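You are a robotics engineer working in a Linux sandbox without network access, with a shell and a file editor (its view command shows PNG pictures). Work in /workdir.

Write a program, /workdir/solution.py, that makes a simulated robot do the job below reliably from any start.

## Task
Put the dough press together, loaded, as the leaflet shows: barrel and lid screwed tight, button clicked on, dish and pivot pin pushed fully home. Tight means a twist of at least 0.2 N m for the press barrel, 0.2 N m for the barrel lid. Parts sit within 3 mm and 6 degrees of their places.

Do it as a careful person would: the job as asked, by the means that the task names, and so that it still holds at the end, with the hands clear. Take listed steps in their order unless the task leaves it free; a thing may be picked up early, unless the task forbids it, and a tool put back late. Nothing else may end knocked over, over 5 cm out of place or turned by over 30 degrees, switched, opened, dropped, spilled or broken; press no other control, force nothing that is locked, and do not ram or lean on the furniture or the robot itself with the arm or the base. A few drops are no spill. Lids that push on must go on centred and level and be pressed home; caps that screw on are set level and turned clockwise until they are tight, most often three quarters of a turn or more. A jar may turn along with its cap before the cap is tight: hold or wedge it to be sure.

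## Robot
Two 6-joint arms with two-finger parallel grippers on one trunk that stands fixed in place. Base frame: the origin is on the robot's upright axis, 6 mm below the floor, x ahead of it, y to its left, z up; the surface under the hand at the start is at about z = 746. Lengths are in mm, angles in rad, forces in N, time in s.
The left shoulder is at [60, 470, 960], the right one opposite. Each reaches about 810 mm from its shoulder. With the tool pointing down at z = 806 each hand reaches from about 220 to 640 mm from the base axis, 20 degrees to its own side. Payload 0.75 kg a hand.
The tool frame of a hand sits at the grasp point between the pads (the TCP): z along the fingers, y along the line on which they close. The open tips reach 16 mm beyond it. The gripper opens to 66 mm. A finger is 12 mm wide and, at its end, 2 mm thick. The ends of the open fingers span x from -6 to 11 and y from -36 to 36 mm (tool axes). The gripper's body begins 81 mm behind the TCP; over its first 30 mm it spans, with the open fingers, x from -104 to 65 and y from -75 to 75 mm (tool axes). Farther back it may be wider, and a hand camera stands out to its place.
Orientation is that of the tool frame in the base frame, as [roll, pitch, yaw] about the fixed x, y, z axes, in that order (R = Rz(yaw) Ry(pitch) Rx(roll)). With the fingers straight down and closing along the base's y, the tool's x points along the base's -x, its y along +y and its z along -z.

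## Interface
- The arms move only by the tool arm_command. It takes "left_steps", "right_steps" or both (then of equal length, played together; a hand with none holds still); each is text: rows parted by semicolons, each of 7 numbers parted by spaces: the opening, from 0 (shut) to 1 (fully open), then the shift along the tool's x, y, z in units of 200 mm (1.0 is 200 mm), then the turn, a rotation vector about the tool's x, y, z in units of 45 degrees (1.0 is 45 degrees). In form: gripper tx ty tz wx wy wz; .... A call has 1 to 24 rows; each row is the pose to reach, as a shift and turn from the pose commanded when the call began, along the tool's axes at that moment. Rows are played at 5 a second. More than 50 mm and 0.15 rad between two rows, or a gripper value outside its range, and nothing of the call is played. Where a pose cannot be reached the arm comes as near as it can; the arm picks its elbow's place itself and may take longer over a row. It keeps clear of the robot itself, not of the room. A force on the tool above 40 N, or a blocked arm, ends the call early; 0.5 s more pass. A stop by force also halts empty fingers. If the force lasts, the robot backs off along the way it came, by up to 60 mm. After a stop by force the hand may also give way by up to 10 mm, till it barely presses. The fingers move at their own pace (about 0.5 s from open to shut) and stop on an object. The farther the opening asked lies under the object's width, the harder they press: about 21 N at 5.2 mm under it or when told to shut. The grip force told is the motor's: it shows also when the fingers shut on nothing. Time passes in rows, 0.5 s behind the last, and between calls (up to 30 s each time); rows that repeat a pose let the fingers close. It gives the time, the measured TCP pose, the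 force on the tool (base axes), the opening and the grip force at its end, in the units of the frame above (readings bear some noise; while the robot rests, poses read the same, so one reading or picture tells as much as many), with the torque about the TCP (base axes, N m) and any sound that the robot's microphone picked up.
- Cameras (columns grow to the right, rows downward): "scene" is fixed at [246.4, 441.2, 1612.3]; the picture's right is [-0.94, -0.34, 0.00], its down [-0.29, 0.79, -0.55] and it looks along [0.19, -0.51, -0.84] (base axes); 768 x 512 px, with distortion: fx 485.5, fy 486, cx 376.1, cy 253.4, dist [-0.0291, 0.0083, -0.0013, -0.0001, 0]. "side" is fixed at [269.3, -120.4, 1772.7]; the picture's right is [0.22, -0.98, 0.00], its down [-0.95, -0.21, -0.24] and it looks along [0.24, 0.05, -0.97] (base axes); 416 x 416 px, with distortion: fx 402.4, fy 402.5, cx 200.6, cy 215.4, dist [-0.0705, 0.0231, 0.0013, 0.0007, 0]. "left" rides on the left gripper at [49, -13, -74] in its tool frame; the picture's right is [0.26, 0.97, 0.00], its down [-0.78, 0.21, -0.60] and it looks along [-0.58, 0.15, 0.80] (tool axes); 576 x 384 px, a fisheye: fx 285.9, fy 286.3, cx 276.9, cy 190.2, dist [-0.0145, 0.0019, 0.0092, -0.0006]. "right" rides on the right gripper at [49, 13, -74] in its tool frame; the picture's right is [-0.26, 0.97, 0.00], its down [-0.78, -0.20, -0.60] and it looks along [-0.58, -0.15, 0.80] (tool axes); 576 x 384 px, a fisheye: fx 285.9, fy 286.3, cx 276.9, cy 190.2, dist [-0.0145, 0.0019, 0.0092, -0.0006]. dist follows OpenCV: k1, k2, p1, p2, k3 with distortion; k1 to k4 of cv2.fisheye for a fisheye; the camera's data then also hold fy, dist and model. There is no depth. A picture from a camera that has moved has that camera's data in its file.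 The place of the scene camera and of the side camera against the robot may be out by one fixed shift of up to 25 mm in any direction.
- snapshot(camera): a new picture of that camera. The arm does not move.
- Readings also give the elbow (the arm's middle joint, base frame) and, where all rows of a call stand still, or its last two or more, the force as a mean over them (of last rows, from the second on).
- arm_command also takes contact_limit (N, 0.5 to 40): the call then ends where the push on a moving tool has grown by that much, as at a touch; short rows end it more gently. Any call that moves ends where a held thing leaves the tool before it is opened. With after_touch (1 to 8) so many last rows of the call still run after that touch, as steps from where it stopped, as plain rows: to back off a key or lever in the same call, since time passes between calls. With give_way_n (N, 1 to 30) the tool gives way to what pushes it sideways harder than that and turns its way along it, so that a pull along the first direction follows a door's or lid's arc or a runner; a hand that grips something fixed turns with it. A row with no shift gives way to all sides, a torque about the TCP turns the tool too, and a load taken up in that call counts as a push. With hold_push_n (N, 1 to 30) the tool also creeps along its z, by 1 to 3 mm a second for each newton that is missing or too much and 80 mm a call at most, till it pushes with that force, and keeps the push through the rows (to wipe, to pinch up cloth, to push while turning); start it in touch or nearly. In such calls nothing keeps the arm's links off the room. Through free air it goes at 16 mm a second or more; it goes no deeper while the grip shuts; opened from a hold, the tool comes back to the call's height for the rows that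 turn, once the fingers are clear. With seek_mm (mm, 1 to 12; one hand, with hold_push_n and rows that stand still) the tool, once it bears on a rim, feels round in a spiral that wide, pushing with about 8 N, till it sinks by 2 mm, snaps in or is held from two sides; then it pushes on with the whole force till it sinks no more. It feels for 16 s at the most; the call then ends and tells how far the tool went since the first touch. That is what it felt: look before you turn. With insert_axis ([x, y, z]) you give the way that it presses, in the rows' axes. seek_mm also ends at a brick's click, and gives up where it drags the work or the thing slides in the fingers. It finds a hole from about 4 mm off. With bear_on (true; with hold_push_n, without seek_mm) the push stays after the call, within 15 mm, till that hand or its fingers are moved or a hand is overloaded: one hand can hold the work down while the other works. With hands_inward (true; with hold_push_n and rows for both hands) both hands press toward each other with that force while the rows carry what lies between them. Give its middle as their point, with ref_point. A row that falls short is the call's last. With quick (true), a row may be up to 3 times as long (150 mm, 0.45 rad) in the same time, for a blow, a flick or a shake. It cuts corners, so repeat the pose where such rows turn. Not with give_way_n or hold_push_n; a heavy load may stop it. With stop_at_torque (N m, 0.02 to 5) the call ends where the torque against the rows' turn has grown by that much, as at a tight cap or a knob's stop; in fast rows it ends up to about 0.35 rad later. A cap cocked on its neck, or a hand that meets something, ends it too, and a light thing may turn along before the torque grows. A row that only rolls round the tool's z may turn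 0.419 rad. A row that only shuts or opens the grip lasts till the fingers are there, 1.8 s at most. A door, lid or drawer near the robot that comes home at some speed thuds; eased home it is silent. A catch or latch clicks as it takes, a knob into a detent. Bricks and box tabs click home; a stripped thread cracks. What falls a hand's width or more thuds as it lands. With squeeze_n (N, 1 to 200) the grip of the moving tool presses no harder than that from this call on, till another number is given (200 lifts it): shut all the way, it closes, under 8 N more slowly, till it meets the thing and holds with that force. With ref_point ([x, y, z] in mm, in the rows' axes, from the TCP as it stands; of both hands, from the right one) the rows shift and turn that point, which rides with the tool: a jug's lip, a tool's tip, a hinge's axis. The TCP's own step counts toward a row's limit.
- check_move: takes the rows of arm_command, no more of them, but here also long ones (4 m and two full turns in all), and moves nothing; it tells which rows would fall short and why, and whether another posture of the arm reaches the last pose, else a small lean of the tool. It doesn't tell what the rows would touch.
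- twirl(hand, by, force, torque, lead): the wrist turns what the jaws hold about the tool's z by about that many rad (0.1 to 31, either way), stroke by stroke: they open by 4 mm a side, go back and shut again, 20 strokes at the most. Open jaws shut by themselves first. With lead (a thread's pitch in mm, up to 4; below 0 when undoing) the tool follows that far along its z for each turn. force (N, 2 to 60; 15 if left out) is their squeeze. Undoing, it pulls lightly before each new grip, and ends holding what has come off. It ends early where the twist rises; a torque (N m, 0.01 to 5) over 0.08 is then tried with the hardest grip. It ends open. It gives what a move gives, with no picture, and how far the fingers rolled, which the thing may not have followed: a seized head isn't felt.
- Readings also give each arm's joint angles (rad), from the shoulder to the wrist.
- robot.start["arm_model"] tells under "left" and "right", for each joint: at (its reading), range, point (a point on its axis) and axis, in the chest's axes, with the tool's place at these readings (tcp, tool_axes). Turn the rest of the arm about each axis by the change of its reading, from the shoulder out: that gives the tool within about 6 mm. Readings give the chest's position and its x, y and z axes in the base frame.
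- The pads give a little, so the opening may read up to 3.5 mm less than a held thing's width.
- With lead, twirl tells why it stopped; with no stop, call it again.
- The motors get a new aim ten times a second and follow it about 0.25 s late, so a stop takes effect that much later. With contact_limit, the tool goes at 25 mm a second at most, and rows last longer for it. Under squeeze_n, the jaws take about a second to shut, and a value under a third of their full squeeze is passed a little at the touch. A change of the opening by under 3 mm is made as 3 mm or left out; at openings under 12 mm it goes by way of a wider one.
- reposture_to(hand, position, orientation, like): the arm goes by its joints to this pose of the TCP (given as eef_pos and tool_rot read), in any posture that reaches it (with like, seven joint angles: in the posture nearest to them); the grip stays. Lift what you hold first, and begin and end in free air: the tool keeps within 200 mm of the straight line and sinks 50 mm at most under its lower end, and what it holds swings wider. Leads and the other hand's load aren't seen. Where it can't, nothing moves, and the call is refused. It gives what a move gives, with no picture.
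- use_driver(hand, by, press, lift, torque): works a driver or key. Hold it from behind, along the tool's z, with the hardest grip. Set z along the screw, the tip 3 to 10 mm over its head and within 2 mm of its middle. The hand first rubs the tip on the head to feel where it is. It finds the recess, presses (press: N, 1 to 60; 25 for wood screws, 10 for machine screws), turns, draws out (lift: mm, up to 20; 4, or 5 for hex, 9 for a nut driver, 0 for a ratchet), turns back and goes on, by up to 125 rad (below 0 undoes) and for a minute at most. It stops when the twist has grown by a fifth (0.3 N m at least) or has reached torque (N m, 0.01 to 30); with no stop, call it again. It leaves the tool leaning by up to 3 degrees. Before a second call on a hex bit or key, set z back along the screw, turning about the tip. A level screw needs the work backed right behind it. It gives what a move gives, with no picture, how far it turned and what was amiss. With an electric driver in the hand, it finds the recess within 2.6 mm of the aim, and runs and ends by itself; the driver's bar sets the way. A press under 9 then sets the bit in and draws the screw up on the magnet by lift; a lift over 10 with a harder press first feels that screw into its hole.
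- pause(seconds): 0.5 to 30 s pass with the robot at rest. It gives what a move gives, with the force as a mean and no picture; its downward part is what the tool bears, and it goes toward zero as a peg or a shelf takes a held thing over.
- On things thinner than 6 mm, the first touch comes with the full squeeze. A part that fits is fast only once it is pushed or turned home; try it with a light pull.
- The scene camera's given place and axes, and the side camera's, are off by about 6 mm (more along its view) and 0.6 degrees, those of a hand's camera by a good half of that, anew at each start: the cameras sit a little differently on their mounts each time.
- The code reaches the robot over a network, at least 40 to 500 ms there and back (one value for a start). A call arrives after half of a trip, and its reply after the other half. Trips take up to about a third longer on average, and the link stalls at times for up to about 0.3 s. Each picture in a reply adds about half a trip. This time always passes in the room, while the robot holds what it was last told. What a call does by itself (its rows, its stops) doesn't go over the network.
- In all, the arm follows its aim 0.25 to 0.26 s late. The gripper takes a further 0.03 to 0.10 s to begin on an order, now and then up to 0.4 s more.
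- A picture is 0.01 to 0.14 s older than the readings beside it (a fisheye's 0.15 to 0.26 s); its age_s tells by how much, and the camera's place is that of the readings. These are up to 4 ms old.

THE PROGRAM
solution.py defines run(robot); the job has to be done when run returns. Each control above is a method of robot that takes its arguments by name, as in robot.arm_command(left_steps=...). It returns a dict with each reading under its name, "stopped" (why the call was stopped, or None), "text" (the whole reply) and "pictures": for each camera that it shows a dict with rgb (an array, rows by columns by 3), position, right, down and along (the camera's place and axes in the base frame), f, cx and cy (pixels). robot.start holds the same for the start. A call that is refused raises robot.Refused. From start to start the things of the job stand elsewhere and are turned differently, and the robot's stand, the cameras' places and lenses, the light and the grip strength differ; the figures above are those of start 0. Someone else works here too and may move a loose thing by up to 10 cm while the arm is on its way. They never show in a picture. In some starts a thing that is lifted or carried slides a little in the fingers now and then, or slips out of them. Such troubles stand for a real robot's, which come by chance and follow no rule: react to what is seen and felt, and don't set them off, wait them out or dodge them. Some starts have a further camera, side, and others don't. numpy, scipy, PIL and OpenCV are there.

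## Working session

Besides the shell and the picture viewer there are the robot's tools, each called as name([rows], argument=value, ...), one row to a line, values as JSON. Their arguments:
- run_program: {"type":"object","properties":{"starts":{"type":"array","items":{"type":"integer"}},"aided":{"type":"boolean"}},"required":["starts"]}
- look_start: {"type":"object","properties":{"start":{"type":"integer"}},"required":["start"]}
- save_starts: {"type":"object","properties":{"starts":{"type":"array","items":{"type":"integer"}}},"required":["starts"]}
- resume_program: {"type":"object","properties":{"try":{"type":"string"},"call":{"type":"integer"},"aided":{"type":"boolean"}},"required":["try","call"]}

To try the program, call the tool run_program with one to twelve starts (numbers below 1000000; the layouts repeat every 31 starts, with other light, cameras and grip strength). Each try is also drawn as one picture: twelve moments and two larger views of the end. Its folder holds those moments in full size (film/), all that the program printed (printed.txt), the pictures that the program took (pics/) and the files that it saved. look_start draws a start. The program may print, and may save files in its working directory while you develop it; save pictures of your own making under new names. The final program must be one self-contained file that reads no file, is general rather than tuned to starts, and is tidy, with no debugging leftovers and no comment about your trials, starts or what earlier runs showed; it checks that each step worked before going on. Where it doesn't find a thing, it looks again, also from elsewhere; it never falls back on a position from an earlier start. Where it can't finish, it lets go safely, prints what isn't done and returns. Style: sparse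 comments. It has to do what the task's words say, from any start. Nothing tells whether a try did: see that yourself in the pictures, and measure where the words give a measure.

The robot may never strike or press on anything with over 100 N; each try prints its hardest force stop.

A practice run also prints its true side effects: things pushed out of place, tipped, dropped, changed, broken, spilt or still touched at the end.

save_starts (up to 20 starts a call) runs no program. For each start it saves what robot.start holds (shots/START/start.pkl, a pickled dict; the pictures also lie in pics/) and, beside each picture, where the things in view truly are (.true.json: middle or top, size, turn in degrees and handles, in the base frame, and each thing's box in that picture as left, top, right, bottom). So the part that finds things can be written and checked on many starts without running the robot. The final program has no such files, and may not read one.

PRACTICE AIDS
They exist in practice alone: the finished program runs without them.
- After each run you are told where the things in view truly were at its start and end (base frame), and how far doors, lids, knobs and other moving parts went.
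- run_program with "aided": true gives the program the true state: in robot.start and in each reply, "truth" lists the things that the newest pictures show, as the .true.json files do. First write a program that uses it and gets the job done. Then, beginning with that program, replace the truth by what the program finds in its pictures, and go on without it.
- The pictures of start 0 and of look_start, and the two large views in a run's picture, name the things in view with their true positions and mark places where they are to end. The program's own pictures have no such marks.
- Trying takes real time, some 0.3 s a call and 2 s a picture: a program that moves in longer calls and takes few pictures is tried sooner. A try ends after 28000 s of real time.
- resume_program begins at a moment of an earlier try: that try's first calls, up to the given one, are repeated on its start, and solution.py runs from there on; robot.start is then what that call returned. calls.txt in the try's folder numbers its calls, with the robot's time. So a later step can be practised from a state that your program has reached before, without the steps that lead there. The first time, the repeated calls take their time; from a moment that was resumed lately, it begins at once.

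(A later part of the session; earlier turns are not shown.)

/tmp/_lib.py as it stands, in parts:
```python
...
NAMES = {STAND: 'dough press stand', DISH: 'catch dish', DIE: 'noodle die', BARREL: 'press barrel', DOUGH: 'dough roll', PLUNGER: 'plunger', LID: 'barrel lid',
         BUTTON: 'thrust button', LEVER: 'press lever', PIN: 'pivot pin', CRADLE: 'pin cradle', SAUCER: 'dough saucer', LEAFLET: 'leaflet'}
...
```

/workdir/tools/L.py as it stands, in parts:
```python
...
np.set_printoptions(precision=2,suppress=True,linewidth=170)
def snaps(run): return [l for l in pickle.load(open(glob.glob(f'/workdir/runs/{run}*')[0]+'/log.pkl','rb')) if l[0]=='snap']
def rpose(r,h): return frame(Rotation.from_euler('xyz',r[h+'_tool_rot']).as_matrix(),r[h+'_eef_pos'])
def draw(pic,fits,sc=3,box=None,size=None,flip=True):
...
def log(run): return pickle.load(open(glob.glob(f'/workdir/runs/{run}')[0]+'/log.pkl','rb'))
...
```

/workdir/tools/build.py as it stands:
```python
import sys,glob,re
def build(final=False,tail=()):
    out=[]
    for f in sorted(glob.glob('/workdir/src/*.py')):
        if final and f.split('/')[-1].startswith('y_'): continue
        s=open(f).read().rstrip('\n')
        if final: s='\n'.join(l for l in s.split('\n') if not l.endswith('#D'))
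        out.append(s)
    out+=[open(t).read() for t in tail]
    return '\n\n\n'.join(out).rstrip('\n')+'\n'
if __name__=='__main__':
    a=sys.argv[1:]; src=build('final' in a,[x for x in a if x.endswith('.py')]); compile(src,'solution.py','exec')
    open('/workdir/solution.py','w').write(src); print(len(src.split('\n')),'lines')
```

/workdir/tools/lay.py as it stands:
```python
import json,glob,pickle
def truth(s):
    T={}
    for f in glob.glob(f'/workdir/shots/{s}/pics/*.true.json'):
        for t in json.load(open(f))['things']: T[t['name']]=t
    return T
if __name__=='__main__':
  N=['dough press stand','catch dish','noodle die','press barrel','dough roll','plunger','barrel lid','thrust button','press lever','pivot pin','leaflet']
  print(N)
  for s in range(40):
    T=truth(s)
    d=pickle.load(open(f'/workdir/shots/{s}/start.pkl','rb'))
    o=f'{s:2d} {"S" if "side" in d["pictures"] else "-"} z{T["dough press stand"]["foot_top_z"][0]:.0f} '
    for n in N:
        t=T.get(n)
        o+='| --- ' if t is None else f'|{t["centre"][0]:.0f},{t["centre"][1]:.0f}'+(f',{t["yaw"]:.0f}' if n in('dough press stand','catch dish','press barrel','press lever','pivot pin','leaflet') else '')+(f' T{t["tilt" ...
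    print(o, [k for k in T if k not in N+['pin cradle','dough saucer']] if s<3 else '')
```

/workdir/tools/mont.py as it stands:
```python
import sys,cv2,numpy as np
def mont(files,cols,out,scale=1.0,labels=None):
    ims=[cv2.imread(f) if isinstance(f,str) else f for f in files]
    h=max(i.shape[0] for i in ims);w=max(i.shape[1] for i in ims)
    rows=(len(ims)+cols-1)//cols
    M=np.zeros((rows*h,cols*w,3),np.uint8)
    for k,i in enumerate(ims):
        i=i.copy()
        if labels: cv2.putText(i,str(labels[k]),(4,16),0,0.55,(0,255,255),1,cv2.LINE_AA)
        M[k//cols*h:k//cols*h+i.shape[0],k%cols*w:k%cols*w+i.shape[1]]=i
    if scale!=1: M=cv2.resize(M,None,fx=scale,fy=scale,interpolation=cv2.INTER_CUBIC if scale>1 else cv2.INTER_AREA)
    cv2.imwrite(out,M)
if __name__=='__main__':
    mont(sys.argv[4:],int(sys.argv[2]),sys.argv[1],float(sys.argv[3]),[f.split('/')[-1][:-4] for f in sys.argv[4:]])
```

run_program(starts=[165,166,167,168,169,170,171,172,173,174,175,176], aided=true)

```text
start 165: the program ran to its end; ended at 1596 s after 700 calls; force stops 0; side effects: none; picture: runs/082_start165/film.png
truly, at the start (base frame, mm): dough press stand middle [464.0, 6.0, 851.0], turned -93.0 degrees; catch dish middle [316.0, 68.0, 757.0], turned -69.0 degrees; noodle die middle [386.0, 222.0, 756.0], turned -91.0 degrees; dough roll middle [584.0, 285.0, 773.0], turned -94.0 degrees; plunger middle [325.0, -126.0, 777.0], turned 132.0 degrees; press lever middle [581.0, -217.0, 760.0], turned -72.0 degrees; pivot pin middle [359.0, -238.0, 762.0], turned -62.0 degrees; press barrel middle [507.0, 166.0, 777.0], turned -61.0 degrees; barrel lid middle [473.0, -182.0, 758.0], turned -94.0 degrees; thrust button middle [587.0, 164.0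, 757.0], turned -128.0 degrees; pin cradle middle [357.0, -241.0, 756.0], turned -61.0 degrees; dough saucer middle [584.0, 285.0, 755.0], turned -94.0 degrees; leaflet middle [762.0, 77.0, 881.0], turned -94.0 degrees
truly, at the end (base frame, mm): dough press stand middle [378.0, 29.0, 851.0], turned -68.0 degrees; catch dish middle [354.0, 44.0, 772.0], turned -68.0 degrees; noodle die middle [374.0, 52.0, 821.0], turned 5.0 degrees; dough roll middle [376.0, 51.0, 847.0], turned -134.0 degrees; plunger middle [374.0, 52.0, 895.0], turned 170.0 degrees; press lever middle [369.0, 66.0, 940.0], turned -69.0 degrees; pivot pin middle [396.0, -17.0, 942.0], turned -69.0 degrees; press barrel middle [374.0, 52.0, 849.0], turned 152.0 degrees; barrel lid middle [374.0, 52.0, 890.0], turned 121.0 degrees; thrust button middle [374.0, 52.0, 924.0], turned -152.0 degrees; folded teal t-shirt middle [499.0, 523.0, 778.0]; pink tray middle [339.0, -560.0, 763.0], turned -93.0 degrees; folded grey t-shirt middle [493.0, 517.0, 758.0]; blue tiffin tin middle [542.0, -476.0, 769.0], turned -3.0 degrees; pin cradle middle [357.0, -241.0, 756.0], turned -61.0 degrees; tiffin lid middle [533.0, -636.0, 762.0], turned -93.0 degrees

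start 166: the program ran to its end; ended at 1259 s after 617 calls; force stops 0; side effects: none; picture: runs/082_start166/film.png
truly, at the start (base frame, mm): dough press stand middle [460.0, -56.0, 839.0], turned -92.0 degrees; catch dish middle [303.0, 89.0, 745.0], turned 145.0 degrees; noodle die middle [313.0, -71.0, 744.0], turned 74.0 degrees; dough roll middle [455.0, 232.0, 761.0], turned -100.0 degrees; plunger middle [453.0, 95.0, 765.0], turned -19.0 degrees; press lever middle [602.0, -183.0, 748.0], turned -96.0 degrees; pivot pin middle [423.0, -282.0, 750.0], turned -123.0 degrees; press barrel middle [576.0, 101.0, 765.0], turned 127.0 degrees; barrel lid middle [605.0, -357.0, 746.0], turned -80.0 degrees; thrust button middle [271.0, -285.0, 745.0], turned -155.0 degrees; dough saucer middle [455.0, 232.0, 743.0], turned -100.0 degrees; pin cradle middle [420.0, -282.0, 744.0], turned -122.0 degrees
truly, at the end (base frame, mm): dough press stand middle [396.0, -29.0, 839.0], turned -69.0 degrees; catch dish middle [372.0, -13.0, 760.0], turned -69.0 degrees; noodle die middle [392.0, -6.0, 809.0], turned 172.0 degrees; dough roll middle [393.0, -7.0, 836.0], turned -130.0 degrees; plunger middle [524.0, 1.0, 752.0], turned 104.0 degrees; press lever middle [602.0, -183.0, 748.0], turned -96.0 degrees; pivot pin middle [423.0, -282.0, 750.0], turned -123.0 degrees; press barrel middle [393.0, -6.0, 837.0], turned 68.0 degrees; barrel lid middle [605.0, -357.0, 746.0], turned -80.0 degrees; thrust button middle [271.0, -285.0, 745.0], turned -155.0 degrees; folded teal t-shirt middle [446.0, 491.0, 766.0]; folded grey t-shirt middle [441.0, 484.0, 746.0]; pin cradle middle [420.0, -282.0, 744.0], turned -122.0 degrees; pink tray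 middle [388.0, -603.0, 751.0], turned -88.0 degrees; blue tiffin tin middle [582.0, -500.0, 757.0], turned 2.0 degrees; dough saucer middle [455.0, 232.0, 743.0], turned -100.0 degrees
Gave up because the plunger is not to be seen. Not done: the plunger, the lid, the button, the lever, the pin, the last look at the dish.

start 167: the simulator could not run this start; take another

start 168: the program ran to its end; ended at 979 s after 488 calls; force stops 0; side effects: none; picture: runs/082_start168/film.png
truly, at the start (base frame, mm): dough press stand middle [548.0, -45.0, 852.0], turned -103.0 degrees; catch dish middle [423.0, 121.0, 757.0], turned -5.0 degrees; noodle die middle [336.0, 7.0, 756.0], turned -132.0 degrees; dough roll middle [603.0, 216.0, 774.0], turned -116.0 degrees; plunger middle [367.0, -90.0, 777.0], turned -65.0 degrees; press lever middle [677.0, -274.0, 760.0], turned -92.0 degrees; pivot pin middle [539.0, -270.0, 763.0], turned -129.0 degrees; press barrel middle [691.0, -68.0, 778.0], turned -144.0 degrees; barrel lid middle [383.0, -186.0, 759.0], turned -18.0 degrees; thrust button middle [490.0, -175.0, 757.0], turned -102.0 degrees; pin cradle middle [536.0, -270.0, 757.0], turned -127.0 degrees; dough saucer middle [603.0, 216.0, 755.0], turned -116.0 degrees
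truly, at the end (base frame, mm): dough press stand middle [414.0, 36.0, 852.0], turned -57.0 degrees; catch dish middle [387.0, 46.0, 772.0], turned 123.0 degrees; noodle die middle [405.0, 58.0, 821.0], turned 18.0 degrees; dough roll middle [603.0, 216.0, 774.0], turned -116.0 degrees; plunger middle [346.0, -104.0, 778.0], turned -65.0 degrees; press lever middle [677.0, -274.0, 760.0], turned -92.0 degrees; pivot pin middle [539.0, -270.0, 763.0], turned -129.0 degrees; press barrel middle [702.0, 23.0, 778.0], turned 176.0 degrees; barrel lid middle [383.0, -186.0, 759.0], turned -18.0 degrees; thrust button middle [456.0, -241.0, 757.0], turned -87.0 degrees; pink tray middle [368.0, -599.0, 764.0], turned -96.0 degrees; folded teal t-shirt middle [581.0, 475.0, 779.0]; folded grey t-shirt middle [575.0, 469.0, 759.0]; blue tiffin tin middle [575.0, -525.0, 770.0], turned -6.0 degrees; pin cradle middle [536.0, -270.0, 757.0], turned -127.0 degrees; tiffin lid middle [558.0, -684.0, 763.0], turned -96.0 degrees
Gave up because the barrel is out of reach. Not done: the barrel, the dough, the plunger, the lid, the button, the lever, the pin, the last look at the dish.

start 169: the program ran to its end; ended at 1380 s after 678 calls; force stops 0; side effects: none; picture: runs/082_start169/film.png
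truly, at the start (base frame, mm): dough press stand middle [434.0, -93.0, 848.0], turned 58.0 degrees; catch dish middle [362.0, 294.0, 753.0], turned 49.0 degrees; noodle die middle [370.0, 180.0, 752.0], turned 137.0 degrees; dough roll middle [495.0, 236.0, 770.0], turned -81.0 degrees; plunger middle [280.0, -125.0, 773.0], turned 37.0 degrees; press lever middle [606.0, -167.0, 756.0], turned -70.0 degrees; pivot pin middle [460.0, -293.0, 759.0], turned -112.0 degrees; press barrel middle [524.0, 100.0, 773.0], turned 98.0 degrees; barrel lid middle [320.0, -282.0, 754.0], turned 152.0 degrees; thrust button middle [260.0, 4.0, 753.0], turned 119.0 degrees; pin cradle middle [457.0, -294.0, 753.0], turned -111.0 degrees; blue tiffin tin middle [581.0, -486.0, 766.0], turned 1.0 degrees; dough saucer middle [495.0, 236.0, 751.0], turned -81.0 degrees; pink tray middle [385.0, -586.0, 760.0], turned -89.0 degrees; tiffin lid middle [585.0, -646.0, 759.0], turned -89.0 degrees
truly, at the end (base frame, mm): dough press stand middle [412.0, 46.0, 848.0], turned -36.0 degrees; catch dish middle [383.0, 47.0, 768.0], turned 145.0 degrees; noodle die middle [397.0, 63.0, 817.0], turned 10.0 degrees; dough roll middle [396.0, 63.0, 843.0], turned -104.0 degrees; plunger middle [396.0, 64.0, 891.0], turned -45.0 degrees; press lever middle [384.0, 73.0, 936.0], turned -35.0 degrees; pivot pin middle [452.0, 17.0, 938.0], turned -35.0 degrees; press barrel middle [396.0, 63.0, 845.0], turned 97.0 degrees; barrel lid middle [396.0, 63.0, 887.0], turned -34.0 degrees; thrust button middle [396.0, 64.0, 920.0], turned -142.0 degrees; folded teal t-shirt middle [459.0, 507.0, 774.0]; folded grey t-shirt middle [454.0, 500.0, 754.0]; pink tray middle [385.0, -586.0, 760.0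], turned -89.0 degrees; pin cradle middle [457.0, -294.0, 753.0], turned -111.0 degrees; blue tiffin tin middle [581.0, -486.0, 766.0], turned 1.0 degrees; dough saucer middle [495.0, 236.0, 751.0], turned -81.0 degrees

start 170: the simulator could not run this start; take another

start 171: the program ran to its end; ended at 1304 s after 583 calls; force stops 0; side effects: none; picture: runs/082_start171/film.png
truly, at the start (base frame, mm): dough press stand middle [477.0, 100.0, 835.0], turned 9.0 degrees; catch dish middle [295.0, 314.0, 740.0], turned 12.0 degrees; noodle die middle [389.0, 244.0, 739.0], turned -63.0 degrees; dough roll middle [420.0, 356.0, 757.0], turned -95.0 degrees; plunger middle [274.0, -68.0, 760.0], turned 57.0 degrees; press lever middle [497.0, -147.0, 743.0], turned -113.0 degrees; pivot pin middle [362.0, -203.0, 746.0], turned -113.0 degrees; press barrel middle [611.0, 277.0, 761.0], turned -125.0 degrees; barrel lid middle [236.0, -186.0, 741.0], turned 17.0 degrees; thrust button middle [237.0, 75.0, 740.0], turned 106.0 degrees; pin cradle middle [359.0, -204.0, 740.0], turned -112.0 degrees; dough saucer middle [420.0, 356.0, 738.0], turned -95.0 degrees; leaflet middle [678.0, -50.0, 864.0], turned -93.0 degrees
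truly, at the end (base frame, mm): dough press stand middle [392.0, 2.0, 835.0], turned -39.0 degrees; catch dish middle [365.0, 3.0, 755.0], turned 141.0 degrees; noodle die middle [378.0, 20.0, 804.0], turned 171.0 degrees; dough roll middle [376.0, 19.0, 831.0], turned -85.0 degrees; plunger middle [378.0, 21.0, 879.0], turned 118.0 degrees; press lever middle [366.0, 30.0, 924.0], turned -39.0 degrees; pivot pin middle [430.0, -30.0, 925.0], turned -40.0 degrees; press barrel middle [378.0, 20.0, 832.0], turned -173.0 degrees; barrel lid middle [378.0, 20.0, 874.0], turned -98.0 degrees; thrust button middle [377.0, 21.0, 907.0], turned -144.0 degrees; pink tray middle [295.0, -489.0, 747.0], turned -94.0 degrees; dough saucer middle [420.0, 356.0, 738.0], turned -95.0 degrees; blue tiffin tin middle [500.0, -409.0, 753.0], turned -4.0 degrees; folded teal t-shirt middle [475.0, 591.0, 761.0]; folded grey t-shirt middle [469.0, 585.0, 741.0]; tiffin lid middle [488.0, -569.0, 746.0], turned -94.0 degrees

start 172: the simulator could not run this start; take another

start 173: the simulator could not run this start; take another

start 174: the program ran to its end; ended at 1267 s after 642 calls; force stops 0; side effects: none; picture: runs/082_start174/film.png
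truly, at the start (base frame, mm): dough press stand middle [549.0, 51.0, 836.0], turned 59.0 degrees; catch dish middle [263.0, 68.0, 742.0], turned -26.0 degrees; noodle die middle [372.0, 99.0, 741.0], turned 61.0 degrees; dough roll middle [520.0, 236.0, 758.0], turned -97.0 degrees; plunger middle [379.0, -19.0, 762.0], turned -69.0 degrees; press lever middle [540.0, -178.0, 745.0], turned -130.0 degrees; pivot pin middle [336.0, -261.0, 747.0], turned -98.0 degrees; press barrel middle [370.0, 282.0, 762.0], turned 20.0 degrees; barrel lid middle [244.0, -229.0, 743.0], turned 68.0 degrees; thrust button middle [393.0, -170.0, 742.0], turned -63.0 degrees; pin cradle middle [333.0, -262.0, 741.0], turned -97.0 degrees; blue tiffin tin middle [499.0, -489.0, 754.0], turned -7.0 degrees; dough saucer middle [520.0, 236.0, 740.0], turned -97.0 degrees
truly, at the end (base frame, mm): dough press stand middle [440.0, 12.0, 836.0], turned -46.0 degrees; catch dish middle [412.0, 16.0, 757.0], turned 134.0 degrees; noodle die middle [428.0, 32.0, 806.0], turned -41.0 degrees; dough roll middle [428.0, 30.0, 833.0], turned -116.0 degrees; plunger middle [428.0, 32.0, 881.0], turned -18.0 degrees; press lever middle [418.0, 43.0, 926.0], turned -46.0 degrees; pivot pin middle [473.0, -24.0, 927.0], turned -48.0 degrees; press barrel middle [428.0, 32.0, 834.0], turned 60.0 degrees; barrel lid middle [428.0, 32.0, 875.0], turned -148.0 degrees; thrust button middle [427.0, 32.0, 910.0], turned -5.0 degrees; blue tiffin tin middle [499.0, -489.0, 754.0], turned -7.0 degrees; folded teal t-shirt middle [516.0, 511.0, 763.0]; folded grey t-shirt middle [510.0, 506.0, 743.0]; pink tray middle [291.0, -560.0, 748.0], turned -97.0 degrees; pin cradle middle [332.0, -262.0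, 741.0], turned -96.0 degrees; tiffin lid middle [480.0, -648.0, 747.0], turned -97.0 degrees

start 175: the program ran to its end; ended at 1434 s after 732 calls; force stops 0; side effects: none; picture: runs/082_start175/film.png
truly, at the start (base frame, mm): dough press stand middle [594.0, 38.0, 841.0], turned -8.0 degrees; catch dish middle [444.0, 308.0, 747.0], turned -124.0 degrees; noodle die middle [442.0, 161.0, 746.0], turned -168.0 degrees; dough roll middle [623.0, 197.0, 763.0], turned -107.0 degrees; plunger middle [445.0, -86.0, 767.0], turned -105.0 degrees; press lever middle [580.0, -150.0, 750.0], turned -116.0 degrees; pivot pin middle [478.0, -191.0, 752.0], turned -126.0 degrees; press barrel middle [391.0, 55.0, 767.0], turned 100.0 degrees; barrel lid middle [365.0, -206.0, 748.0], turned 4.0 degrees; thrust button middle [472.0, 32.0, 747.0], turned 118.0 degrees; dough saucer middle [623.0, 197.0, 745.0], turned -107.0 degrees; pin cradle middle [475.0, -190.0, 746.0], turned -125.0 degrees
truly, at the end (base frame, mm): dough press stand middle [440.0, 88.0, 841.0], turned -22.0 degrees; catch dish middle [414.0, 81.0, 762.0], turned -22.0 degrees; noodle die middle [421.0, 100.0, 811.0], turned -175.0 degrees; dough roll middle [419.0, 101.0, 837.0], turned -93.0 degrees; plunger middle [421.0, 101.0, 885.0], turned -13.0 degrees; press lever middle [407.0, 107.0, 930.0], turned -22.0 degrees; pivot pin middle [485.0, 69.0, 931.0], turned -24.0 degrees; press barrel middle [421.0, 101.0, 839.0], turned -130.0 degrees; barrel lid middle [421.0, 101.0, 880.0], turned 100.0 degrees; thrust button middle [421.0, 101.0, 914.0], turned 124.0 degrees; pink tray middle [361.0, -541.0, 753.0], turned -96.0 degrees; folded teal t-shirt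 middle [565.0, 535.0, 768.0]; blue tiffin tin middle [567.0, -466.0, 759.0], turned -6.0 degrees; folded grey t-shirt middle [559.0, 529.0, 748.0]; tiffin lid middle [552.0, -625.0, 752.0], turned -96.0 degrees; pin cradle middle [476.0, -190.0, 746.0], turned -125.0 degrees

start 176: the program ran to its end; ended at 1365 s after 618 calls; force stops 0; side effects: none; picture: runs/082_start176/film.png
truly, at the start (base frame, mm): dough press stand middle [529.0, 161.0, 835.0], turned -88.0 degrees; catch dish middle [426.0, 422.0, 741.0], turned -81.0 degrees; noodle die middle [373.0, 253.0, 740.0], turned 139.0 degrees; dough roll middle [561.0, 342.0, 757.0], turned -90.0 degrees; plunger middle [350.0, -124.0, 761.0], turned -21.0 degrees; press lever middle [541.0, -44.0, 744.0], turned -95.0 degrees; pivot pin middle [443.0, -136.0, 746.0], turned -101.0 degrees; press barrel middle [334.0, 102.0, 761.0], turned -12.0 degrees; barrel lid middle [473.0, -16.0, 742.0], turned 19.0 degrees; thrust button middle [616.0, -184.0, 741.0], turned -136.0 degrees; pin cradle middle [440.0, -137.0, 740.0], turned -100.0 degrees; dough saucer middle [561.0, 342.0, 739.0], turned -90.0 degrees; blue tiffin tin middle [543.0, -376.0, 753.0], turned -5.0 degrees; pink tray middle [337.0, -453.0, 747.0], turned -95.0 degrees
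truly, at the end (base frame, mm): dough press stand middle [401.0, 96.0, 835.0], turned -48.0 degrees; catch dish middle [373.0, 102.0, 756.0], turned -48.0 degrees; noodle die middle [390.0, 116.0, 805.0], turned 88.0 degrees; dough roll middle [391.0, 115.0, 832.0], turned -132.0 degrees; plunger middle [389.0, 116.0, 880.0], turned -7.0 degrees; press lever middle [379.0, 128.0, 925.0], turned -48.0 degrees; pivot pin middle [434.0, 59.0, 925.0], turned -49.0 degrees; press barrel middle [389.0, 116.0, 833.0], turned -161.0 degrees; barrel lid middle [389.0, 116.0, 874.0], turned 14.0 degrees; thrust button middle [389.0, 116.0, 909.0], turned -169.0 degrees; pink tray middle [337.0, -453.0, 747.0], turned -95.0 degrees; blue tiffin tin middle [543.0, -376.0, 753.0], turned -5.0 degrees; tiffin lid middle [529.0, -535.0, 746.0], turned -95.0 degrees; dough saucer middle [561.0, 342.0, 739.0], turned -90.0 degrees; folded teal t-shirt middle [533.0, 624.0, 762.0]; folded grey t-shirt middle [527.0, 619.0, 742.0]
```

```bash
cd /workdir; df -h /workdir /tmp | cat; free -m; ls -d runs/082*; for s in 167 170 172 173; do ls runs/082_start$s 2>/dev/null | tr '\n' ' '; tail -2 runs/082_start$s/out.txt 2>/dev/null | cut -c1-150; done; for s in 166 168; do echo == $s; grep "TROUBLE\|=====\|DRAW\|ASIDE\|FETCH\|STOP" runs/082_start$s/out.txt | cut -c1-190; done
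```

```text
Filesystem      Size  Used Avail Use% Mounted on
/dev/vda        252G   14G   68G  17% /
/dev/vda        252G   14G   68G  17% /
               total        used        free      shared  buff/cache   available
Mem:            3984         391        3364          13         490        3592
Swap:              0           0           0
runs/082_start165
runs/082_start166
runs/082_start167
runs/082_start168
runs/082_start169
runs/082_start170
runs/082_start171
runs/082_start172
runs/082_start173
runs/082_start174
runs/082_start175
runs/082_start176
cp_160_place_stand.pkl cp_194_slide_dish_in.pkl cp_217_seat_die.pkl cp_314_screw_barrel_on.pkl cp_339_load_dough.pkl cp_367_insert_plunger.pkl log.pkl out.txt pics printed.txt solution.py 367 ===== the lid
367 FETCH lid left tilt -22.00 cost 0.56 seat 0.20 0.06
cp_168_place_stand.pkl cp_207_slide_dish_in.pkl cp_232_seat_die.pkl cp_359_screw_barrel_on.pkl log.pkl out.txt pics printed.txt solution.py 384   fit ['stand'] score 0.90 n 317 moved [0.21 0.42 0.27] [ 0.32 -0.11  0.33]
384   fit ['dough'] score 0.44 n 51 moved [ 0.76 -1.67  0.37] [-0.05  0.09  0.  ]
cp_152_place_stand.pkl cp_185_slide_dish_in.pkl cp_207_seat_die.pkl cp_325_screw_barrel_on.pkl cp_367_load_dough.pkl log.pkl out.txt pics printed.txt solution.py 367 ===== the plunger
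367 FETCH plunger left tilt -0.00 cost 0.17 seat 0.07 0.07
cp_120_slide_dish_in.pkl cp_143_seat_die.pkl cp_323_screw_barrel_on.pkl cp_84_place_stand.pkl log.pkl out.txt pics printed.txt solution.py 350 TRUE dough [-1.  -0.9 99. ] yaw -92 tilt 0 [ 79. 119.]
350 TRUE stand [425.31  84.87 733.  ] -47.00 tilt 0
== 166
4 ===== placing the stand
53 ASIDE dish left -> [310.   105.   736.42] cost 0.21
68 ASIDE die right -> [ 280.   -150.    736.42] cost 0.01
83 ASIDE plunger left -> [460.   120.   736.42] cost 0.02
132 ===== the dish
132 FETCH dish left tilt -0.00 cost 0.30 seat 0.11 0.06
167 ===== the die
167 FETCH die right tilt 15.00 cost 0.70 seat 0.31 0.31
174 STOP stopped in row 6 (right hand): the held thing left the tool; the commanded pose is now the measured one
174 TROUBLE Stopped('the right arm stopped: stopped in row 6 (right hand): the held thing left the tool; the commanded pose is now the measured one') seat_die>lower>fetch>pick>glide>follow>s
211 FETCH die right tilt 15.00 cost 0.71 seat 0.31 0.31
234 ===== the barrel
234 FETCH barrel left tilt 45.00 cost 3.01 seat 0.73 0.47
317 STOP stopped in row 17 (right hand): the torque grew by the amount asked; the commanded pose is now the measured one
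332 ===== the dough
332 FETCH dough left tilt -12.00 cost 0.29 seat 0.12 0.12
359 ===== the plunger
359 FETCH plunger left tilt -12.00 cost 0.34 seat 0.14 0.08
369 STOP stopped in row 6 (left hand): the held thing left the tool; the commanded pose is now the measured one
369 TROUBLE Stopped('the left arm stopped: stopped in row 6 (left hand): the held thing left the tool; the commanded pose is now the measured one') insert_plunger>lower>line_up>travel>follow
422 TROUBLE Trouble('the plunger is not to be seen') take_stock>look_around>locate
458 TROUBLE Trouble('the plunger is not to be seen') take_stock>look_around>locate
514 TROUBLE Trouble('the plunger is not to be seen') take_stock>look_around>locate
565 TROUBLE Trouble('the plunger is not to be seen') take_stock>look_around>locate
613 TROUBLE Trouble('the plunger is not to be seen') take_stock>look_around>locate
== 168
4 ===== placing the stand
55 ASIDE button right -> [ 460.   -240.    748.15] cost 0.02
94 ASIDE dish left -> [400.   195.   748.03] cost 0.16
101 STOP stopped in row 6 (left hand): the held thing left the tool; the commanded pose is now the measured one
101 TROUBLE Stopped('the left arm stopped: stopped in row 6 (left hand): the held thing left the tool; the commanded pose is now the measured one') place_stand>set_aside>pick>glide>follow>se
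141 ASIDE dish left -> [400.   195.   748.22] cost 0.16
155 ASIDE die left -> [505.   150.   748.22] cost 0.02
169 ASIDE plunger right -> [ 355.   -105.    748.22] cost 0.03
235 ===== the dish
235 FETCH dish left tilt -0.00 cost 0.30 seat 0.12 0.05
273 ===== the die
273 FETCH die left tilt 15.00 cost 0.72 seat 0.29 0.29
299 ===== the barrel
299 DRAW barrel right [-160.    0.    0.] cost 4.99
301 TROUBLE Trouble('the barrel is not where it was') screw_barrel_on>fetch>draw_nearer>take_hold
343 TROUBLE Blocked('the barrel is out of reach') screw_barrel_on>fetch>draw_nearer
380 TROUBLE Blocked('the barrel is out of reach') screw_barrel_on>fetch>draw_nearer
412 TROUBLE Blocked('the barrel is out of reach') screw_barrel_on>fetch>draw_nearer
448 TROUBLE Blocked('the barrel is out of reach') screw_barrel_on>fetch>draw_nearer
484 TROUBLE Blocked('the barrel is out of reach') screw_barrel_on>fetch>draw_nearer
```

```bash
cd /workdir && cat src/ia_survey.py; for s in 165 166 169 171 174 175 176; do echo -n "$s: "; grep "SEEN dough" runs/082_start$s/out.txt | sed 's/.*dough \[//; s/\].*//' | awk '{printf "%.1f ", sqrt($1*$1+$2*$2)}'; grep -c TROUBLE runs/082_start$s/out.txt; done
```

```text
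# ---------------------------------------------------------------- finding things on the table

def disc(tint, radius, z):
    return Rim(tint, (radius, radius), radius, z)


# What each thing shows from above as it lies on the table, in the order in which they are sought.
MARKS = {STAND: [Placed(Rim('red', (82.5, 70), 1, 10), shift(22.5, -5))],
         LEAFLET: [Wire('white', (0, -210, 0), (0, 210, 0), (-1, 0, 0)),
                   *(Wire('white', (.36 * z, 210 * side, z), (.36 * z + 12, 210 * side, z), (0, side, 0))
                     for side in (-1, 1) for z in (5, 16, 50, 100))],
         BARREL: [Rim('gold', (38 + more, 28 + more), 6 + more, 28) for more in (0, 5, 10)], LID: [disc('gold', 29, 12)],
         DOUGH: [disc('green', 23, 25)],
         LEVER: [Placed(Rim('red', (60, 8), 1, 10), shift(36)), Placed(disc('black', 15, 12), shift(-81.5))],
         CRADLE: [Placed(Rim('wood', (30, 25), 1, 4), shift(-2))],
         DISH: [Rim('white', (29, 58), 9, 16), Rim('white', (23, 52), 4, 16, -1)], DIE: [disc('dotted', 19.5, 14)],
         PLUNGER: [disc('white', 24.7, 5)], BUTTON: [disc('black', 15, 8)], PIN: [Placed(disc('black', 11, 10), shift(-17))]}
HEADINGS = rz(rad(np.arange(0, 360, 5)))


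class Survey:
    """Edges from several views, laid on level planes over the table, where the things' marks can be matched."""
    PITCH = 2.5
    GRID = np.stack(np.mgrid[150:800:PITCH, -520:580:PITCH, :1], -1)[:, :, 0]

    def __init__(self, views, table, covers=()):
        self.views, self.table, self.fields, self.weights = views, table, {}, []
        for view in views:
            back = inv(view.camera)
            rays = place(back, self.GRID[::4, ::4] + UP * (table + 10))
            blockers = view.hand + [(shape, back @ pose) for shape, pose in covers]
            shown = view.picture.inside(view.picture.project(rays))
            shown[shown] = ~hidden(rays[shown], blockers, -2)
            self.weights.append(cv2.resize(shown * (350 / norm(rays, axis=-1)) ** 3, self.GRID.shape[1::-1]))

    def field(self, kind, height):
        """The mean outward direction of the tint's edges, as complex numbers."""
        if (kind, height) not in self.fields:
            total, points = 0, self.GRID + UP * (self.table + height)
            for view, weight in zip(self.views, self.weights):
                pixels = view.picture.project(place(inv(view.camera), points)).astype(np.float32)
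                tint = cv2.remap(view.picture.tint(kind), pixels, None, cv2.INTER_LINEAR, borderMode=cv2.BORDER_REPLICATE)
                slope = np.stack(np.gradient(cv2.GaussianBlur(tint, (0, 0), 1)), -1) @ [-1, -1j]
                total = total + weight * slope / (abs(slope) + .05)
            self.fields[kind, height] = total / (sum(self.weights) + .3)
        return self.fields[kind, height]

    def match(self, marks):
        total, count = 0, 0
        for mark in marks:
            points, _, away = (np.concatenate(column) for column in zip(*mark.edges(UP, self.PITCH)))
            cells = (points[:, :2] / self.PITCH).round().astype(int)
            pattern = np.zeros(2 * abs(cells).max(0) + 1, np.complex64)
            np.add.at(pattern, tuple((abs(cells).max(0) - cells).T), away[:, :2] @ [1, -1j])
            total, count = total + fftconvolve(self.field(mark.tint, points[0, 2]), pattern, 'same').real, count + len(points)
        return total / count

    def proposals(self, thing, spins, allowed, count):
        """The likeliest places on the table."""
        scores = np.array([self.match(placed(MARKS[thing], spin)) for spin in spins])
        best = scores.max(0) * allowed
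        for _ in range(count):
            i, j = np.unravel_index(best.argmax(), best.shape)
            yield shift(*self.GRID[i, j] + UP * self.table) @ spins[scores[:, i, j].argmax()]
            best[norm(self.GRID - self.GRID[i, j], axis=-1) < 25] = -1

    def judge(self, thing, pose):
        """Fits the thing in the views that show the pose best; gives their joint merit and score, and the pose found."""
        def showing(view):
            seen = inv(view.camera) @ pose
            return Outline(view.picture, thing.shape, seen, view.blockers([thing]), 8).share ** 2 / norm(seen[:3, 3])

        best, *others = sorted(self.views, key=showing, reverse=True)[:3]
        fits = [find_near(best, thing, pose, 7)]
        fits += [find_near(view, thing, fits[0].world, 2, thing is DIE) for view in others]
        return *np.average([(fit.merit, fit.score) for fit in fits], 0, [1 + len(fit.outline.points) for fit in fits]), fits[0].world


def footprint_gap(thing, pose, points):
    """How far the points lie from the thing, seen from above."""
    planes = ConvexHull(place(pose, thing.points)[:, :2]).equations
    return (points[..., :2] @ planes[:, :2].T + planes[:, 2]).max(-1)


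def find_stand(bench):
    """Seeks the stand from high above, wherever it may be."""
    fits = []
    for (x, y, azimuth), arm in itertools.product(((300, 150, 35), (330, 300, 35), (330, 300, 0), (270, 250, 70)), bench.arms):
        arm.opening = OPEN
        bench.travel(arm, aimed((x, -arm.sign * y, bench.table + 295), arm.sign * rad(azimuth), rad(5)))
        view, middle = View(bench, arm), MARKS[STAND][0].at
        fit = max((view.find(bench.press, pose @ middle @ spin @ inv(middle), (10, 10, 15, 3, 3, 5), middle, list(bench.poses()))
                   for pose in Survey([view], bench.table).proposals(STAND, HEADINGS[:36], True, 2) for spin in SPINS[::6]),
                  key=lambda fit: fit.merit)
        if fit.score > .65 and fit.count > 400:
            return fit.world
        fits += [fit] * bool(fit.score > .55 and fit.count > 170)
    if not fits:
        raise Trouble('the stand is not to be seen')
    return max(fits, key=lambda fit: fit.count * fit.score ** 3).world


def candidates(bench, survey, thing):
    """Poses in which the thing may lie, away from the things that are known."""
    allowed = np.min([footprint_gap(*each, survey.GRID) for each in bench.poses([SAUCER] * (thing is DOUGH)).items()], 0) > 6
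    usual = SPINS[:1] if thing.spins_at(thing.rests[0]) else HEADINGS[:36:2]
    spins = {LEVER: HEADINGS, PIN: SPINS[::2], CRADLE: SPINS[:6]}.get(thing, usual)
    rests = {CRADLE: SPINS[::6], DOUGH: [ON_SAUCER]}.get(thing, thing.rests[:2])
    return [pose @ rest for pose in survey.proposals(thing, spins, allowed, 4 - len(rests) // 2) for rest in rests]


def look_closely(bench, thing, pose):
    arms = sorted(bench.arms, key=lambda arm: norm(arm.shoulder - pose[:3, 3]))
    gazes = [(azimuth, tilt, distance) for distance in (180, 240) for tilt in (5, 20, 35) for azimuth in (0, -30, 30)]
    for view in itertools.islice(views_of(bench, place(pose, thing.middle), gazes, arms), 2):
        fit = find_near(view, thing, pose, 7)
        if fit.score > .6 and fit.count > 25:
            return fit.world


def locate(bench, survey, thing):
    """Checks the thing's last known place, else seeks it; a doubtful find gets a closer look."""
    known = bench.loose.pop(thing, bench.loose[CRADLE] @ IN_CRADLE if thing is PIN else None)
    finds = [] if known is None else [survey.judge(thing, known)]
    if not finds or finds[0][1] < .7:
        finds += [survey.judge(thing, pose) for pose in candidates(bench, survey, thing)]
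    for _, score, pose in sorted(finds, key=first, reverse=True)[:4]:
        note('LOCATE', thing.name, pose[:2, 3], 'merit', _, 'score', score, 'others', np.sort([f[0] for f in finds if norm(f[2] - pose) > 12])[::-1][:2])  #D
        if score < .7:
            pose = look_closely(bench, thing, pose)
        if pose is not None:
            turned = thing is BARREL and known is not None and pose[:3, 2] @ known[:3, 2] < 0
            bench.loose[thing] = pose @ FLIP if turned else pose
            return
    raise Trouble(f'the {thing.name} is not to be seen')


def look_around(bench):
    """Finds every loose thing, each time from other viewpoints, and the part of the table that is known to bear things."""
    views, bench.whim = [], next(bench.whims)
    for arm in sorted(bench.arms, key=lambda arm: -arm.q[0] * arm.sign):
        for x, y, tilt in ((560, 0, 18), (320, 0, 0), (320, 170, -5), (560, 170, 8), (560, 340, 8), (320, 340, -5)):
            point = np.array([x + bench.whim[0], -arm.sign * (y + bench.whim[1]), bench.table])
            views.append(view_from(bench, arm, gazing(arm, point, -deg(arm.bearing(point)) * y / 400, tilt, 360)))
    survey = Survey([view for view in views if view], bench.table, [(bench.press, bench.stand)])
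    if LEAFLET not in bench.loose:
        behind = survey.GRID[..., 0] > max(bench.stand[0, 3] + 40, 480)
        bench.loose[LEAFLET], = survey.proposals(LEAFLET, rz(rad(np.arange(-24, 24, 1.5))), behind, 1)
    for thing in MARKS:
        if thing not in (STAND, LEAFLET, *bench.fitted):
            locate(bench, survey, thing)
        if thing is DOUGH and SAUCER not in bench.loose:
            bench.loose[SAUCER] = bench.loose[DOUGH] @ inv(ON_SAUCER)
    if bench.ground is None:
        bench.ground = ground_of(bench)


def ground_of(bench):
    axes = rz(heading(bench.loose[LEAFLET]))
    points = np.concatenate([place(inv(axes) @ pose, thing.points) for thing, pose in bench.poses().items()])
    return Placed(Box('none', *zip(points.min(0)[:2], points.max(0)[:2]), (-9999, 9999)), axes)
165: 2.5 1.3 0
166: 0.9 7
169: 0.9 1
171: 2.0 1.8 0
174: 1.7 0
175: 3.3 1.7 1
176: 1.3 0
```

```bash
cd /workdir && for s in $(seq 165 176); do echo $s $(stat -c %y runs/082_start$s/solution.py | cut -c12-19) $(stat -c %y runs/082_start$s/cp_*place_stand.pkl | cut -c12-19) $(stat -c %y runs/082_start$s/out.txt | cut -c12-19) $(cat runs/082_start$s/printed.txt | cut -c1-80); done; c=$(grep "fit \['dough" runs/082_start170/out.txt | tail -1 | cut -d' ' -f1); ls runs/082_start170/pics | tail -4; python3 - <<'EOF'
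import cv2,glob,sys,numpy as np
sys.path.insert(0,'/workdir/tools'); from mont import mont
f=sorted(glob.glob('/workdir/runs/082_start170/pics/*.png'))[-1]; a=cv2.imread(f)[::-1,::-1]
ims=[cv2.resize(a[170:350,180:420],None,fx=3,fy=3,interpolation=cv2.INTER_CUBIC)]
for s in (166,168):
    ims.append(cv2.resize(cv2.imread(sorted(glob.glob(f'/workdir/runs/082_start{s}/film/*.png'))[-1]),(720,540)))
mont(ims,2,'/workdir/v/m.png',1.,['170','166','168'])
EOF
```

```text
165 08:05:22 08:09:51 09:21:32
166 08:05:00 08:09:33 09:15:42 Gave up because the plunger is not to be seen. Not done: the plunger, the lid, t
167 08:05:43 08:12:08 09:10:37
168 08:05:22 08:13:37 09:12:30 Gave up because the barrel is out of reach. Not done: the barrel, the dough, the
169 08:05:43 08:12:49 09:18:43
170 08:05:46 08:11:57 09:10:36
171 08:05:02 08:10:33 09:18:23
172 08:05:22 08:11:35 09:10:37
173 08:05:02 08:09:14 09:10:36
174 08:05:17 08:12:51 09:18:28
175 08:05:45 08:12:37 09:20:11
176 08:05:01 08:10:41 09:18:21
422_left.json
422_left.png
434_left.json
434_left.png
```

View /workdir/v/m.png

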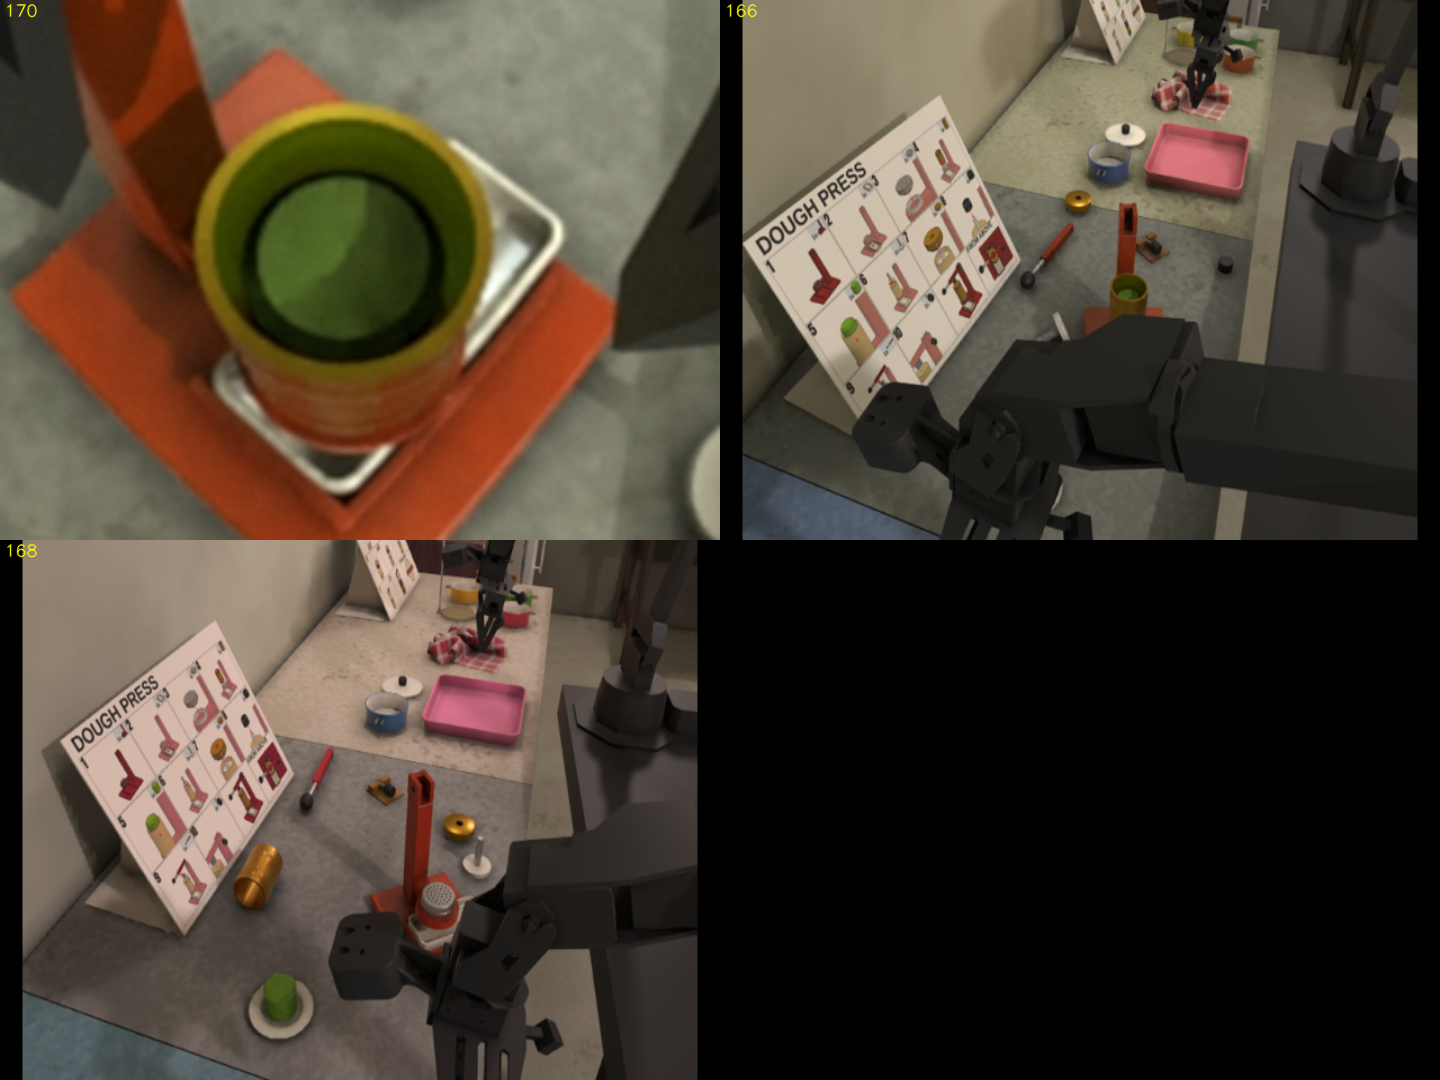

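```bash
cd /workdir && cat > dev/drops.py <<'EOF'
import sys,re; sys.path.insert(0,'/workdir/tools')
from L import *
from collections import Counter
n=0; C=Counter()
for d in sorted(glob.glob('/workdir/runs/0[4-8]*')):
    run=d.split('/')[-1]
    if run[:3] not in '043 045 052 054 055 056 060 061 062 067 070 074 082' or not os.path.exists(d+'/log.pkl'): continue
    M=[l for l in log(run) if l[0]=='move']; n+=1
    for i,l in enumerate(M):
        r=l[5]
        if r['stopped'] and 'left the tool' in r['stopped']:
            T0={t['name']:t for t in M[i-1][5].get('truth',[])}; p=np.array(M[i-1][5][l[1]+'_eef_pos'])
            if not T0: continue
            name=min((k for k in T0 if k in NAMES.values() and 'stand' not in k and 'saucer' not in k and 'cradle' not in k),key=lambda k:norm(p-T0[k]['centre']))
            later=[t for m in M[i:i+3] for t in m[5].get('truth',[]) if t['name']==name]
            if later: t=later[-1]; C[name]+=1; print(run[9:],name.split()[-1],'up %d'%(r[l[1]+'_eef_pos'][2]-746),'moved %d'%norm(np.subtract(t['centre'],T0[name]['centre'])[:2]),'tilt %d>%d'%(T0[name]['tilt'],t['tilt']),end=' | ')
print(n,C)
last=None
for l in log('082_start168'):
    if l[0]=='move':
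        for t in l[5].get('truth',[]):
            if t['name']=='press barrel' and t['centre']!=last: last=t['centre']; print(l[5]['t'],last,l[1],l[5][l[1]+'_eef_pos'])
EOF
time python3 dev/drops.py; awk '$1>=359 && $1<=372' runs/082_start166/out.txt | cut -c1-170
```

```text
15 lever up 69 moved 1 tilt 2>2 | 21 barrel up 62 moved 33 tilt 90>90 | 24 lid up 142 moved 48 tilt 1>0 | 28 dish up 65 moved 7 tilt 0>0 | 33 die up 67 moved 1 tilt 0>0 | 33 lid up 75 moved 1 tilt 0>0 | 40 dish up 66 moved 3 tilt 0>0 | 56 die up 63 moved 1 tilt 0>0 | 62 lever up 67 moved 2 tilt 2>2 | 62 lever up 72 moved 1 tilt 2>2 | 62 lever up 64 moved 1 tilt 2>2 | 65 dish up 60 moved 1 tilt 0>0 | 65 die up 63 moved 10 tilt 0>0 | 69 lid up 64 moved 7 tilt 0>0 | 69 lever up 63 moved 1 tilt 2>2 | 68 barrel up 72 moved 13 tilt 90>90 | 68 plunger up 86 moved 20 tilt 0>0 | 68 lever up 65 moved 19 tilt 2>90 | 72 die up 115 moved 84 tilt 0>0 | 80 lid up 61 moved 5 tilt 0>0 | 83 barrel up 210 moved 139 tilt 180>90 | 81 plunger up 133 moved 20 tilt 0>0 | 86 plunger up 78 moved 1 tilt 0>0 | 86 lever up 167 moved 118 tilt 2>2 | 88 lever up 73 moved 3 tilt 2>2 | 102 lever up 74 moved 2 tilt 2>2 | 96 roll up 162 moved 94 tilt 0>0 | 97 dish up 54 moved 4 tilt 0>0 | 99 plunger up 87 moved 1 tilt 0>0 | 107 lever up 167 moved 2 tilt 2>2 | 118 lever up 66 moved 3 tilt 2>2 | 126 die up 64 moved 1 tilt 0>0 | 132 lever up 68 moved 1 tilt 2>2 | 134 dish up 72 moved 8 tilt 0>0 | 134 barrel up 123 moved 19 tilt 0>0 | 141 barrel up 84 moved 101 tilt 90>90 | 166 die up 54 moved 3 tilt 0>0 | 166 plunger up 217 moved 134 tilt 0>112 | 168 dish up 68 moved 2 tilt 0>0 | 175 plunger up 79 moved 10 tilt 0>0 | 156 Counter({'press lever': 12, 'catch dish': 6, 'noodle die': 6, 'plunger': 6, 'press barrel': 5, 'barrel lid': 4, 'dough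 roll': 1})
6.9 [691.0, -68.0, 778.0] left [301.5, 150.2, 1040.3]
518.3 [702.0, 23.0, 778.0] right [665.8, -84.0, 837.4]
359 CHECKPOINT load_dough 691.80 cpu 55.10
359 ===== the plunger
359 FETCH plunger left tilt -12.00 cost 0.34 seat 0.14 0.08
360 travel right [ 380.   -440.    967.08] q [ 0.13 -0.17  2.1  -0.08  1.02  0.1 ] vias 1 miss [0.14 0.45 0.84] w 66.00 
361 travel left [463.08 117.65 827.9 ] q [-0.71  0.66  1.39 -0.01  0.91  0.16] vias 0 miss [-0.07 -0.5   0.58] w 65.80 
362   fit ['plunger'] score 0.94 n 111 moved [ 0.63 -0.2   1.88] [-0.15 -0.14  0.  ]
363 glide left [463.71 117.45 823.78] miss [ 1.57 -1.49  1.44] [-0.3  -0.62 -0.27] F [-2.4  3.   2.9] [ 0.11  0.16 -0.01] w 29.80 
364 glide left [463.71 117.45 792.78] miss [-1.16  0.32 -0.32] [-0.19 -0.05 -0.31] F [ 0.9 -1.   3.1] [ 0.17  0.11 -0.01] w 29.80 
365 glide left [463.71 117.45 784.78] miss [-0.84 -0.09 -1.35] [ 0.11  0.38 -0.02] F [-7.1  5.6  2.2] [0.03 0.04 0.01] w 29.80 
366 grip left 0 10.60 32.60 
367 glide left [463.71 117.45 829.78] miss [0.54 1.84 0.46] [0.42 0.3  0.56] F [ 4.3 -3.4 -3.4] [0.02 0.11 0.  ] w 10.60 
368   held plunger score 0.78 0.58 n 98 moved [-0.97  0.17 -2.26] [-0.04 -0.12  0.05]
369 STOP stopped in row 6 (left hand): the held thing left the tool; the commanded pose is now the measured one
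369 TROUBLE Stopped('the left arm stopped: stopped in row 6 (left hand): the held thing left the tool; the commanded pose is now the measured one') insert_plunger>lower>l
370 glide right [ 380.   -440.    967.08] miss [ 0.2  -0.88  0.7 ] [-0.3  -0.1   0.11] F [-0.3 -1.1 -0.1] [-0.01  0.21 -0.04] w 66.00 
372 travel left [246.92  11.93 916.51] q [-1.4   0.36  1.74  0.85  0.87 -1.49] vias 0 miss [1.45 0.36 1.33] w 65.80 
real	0m15.528s
user	0m12.816s
sys	0m1.522s
```

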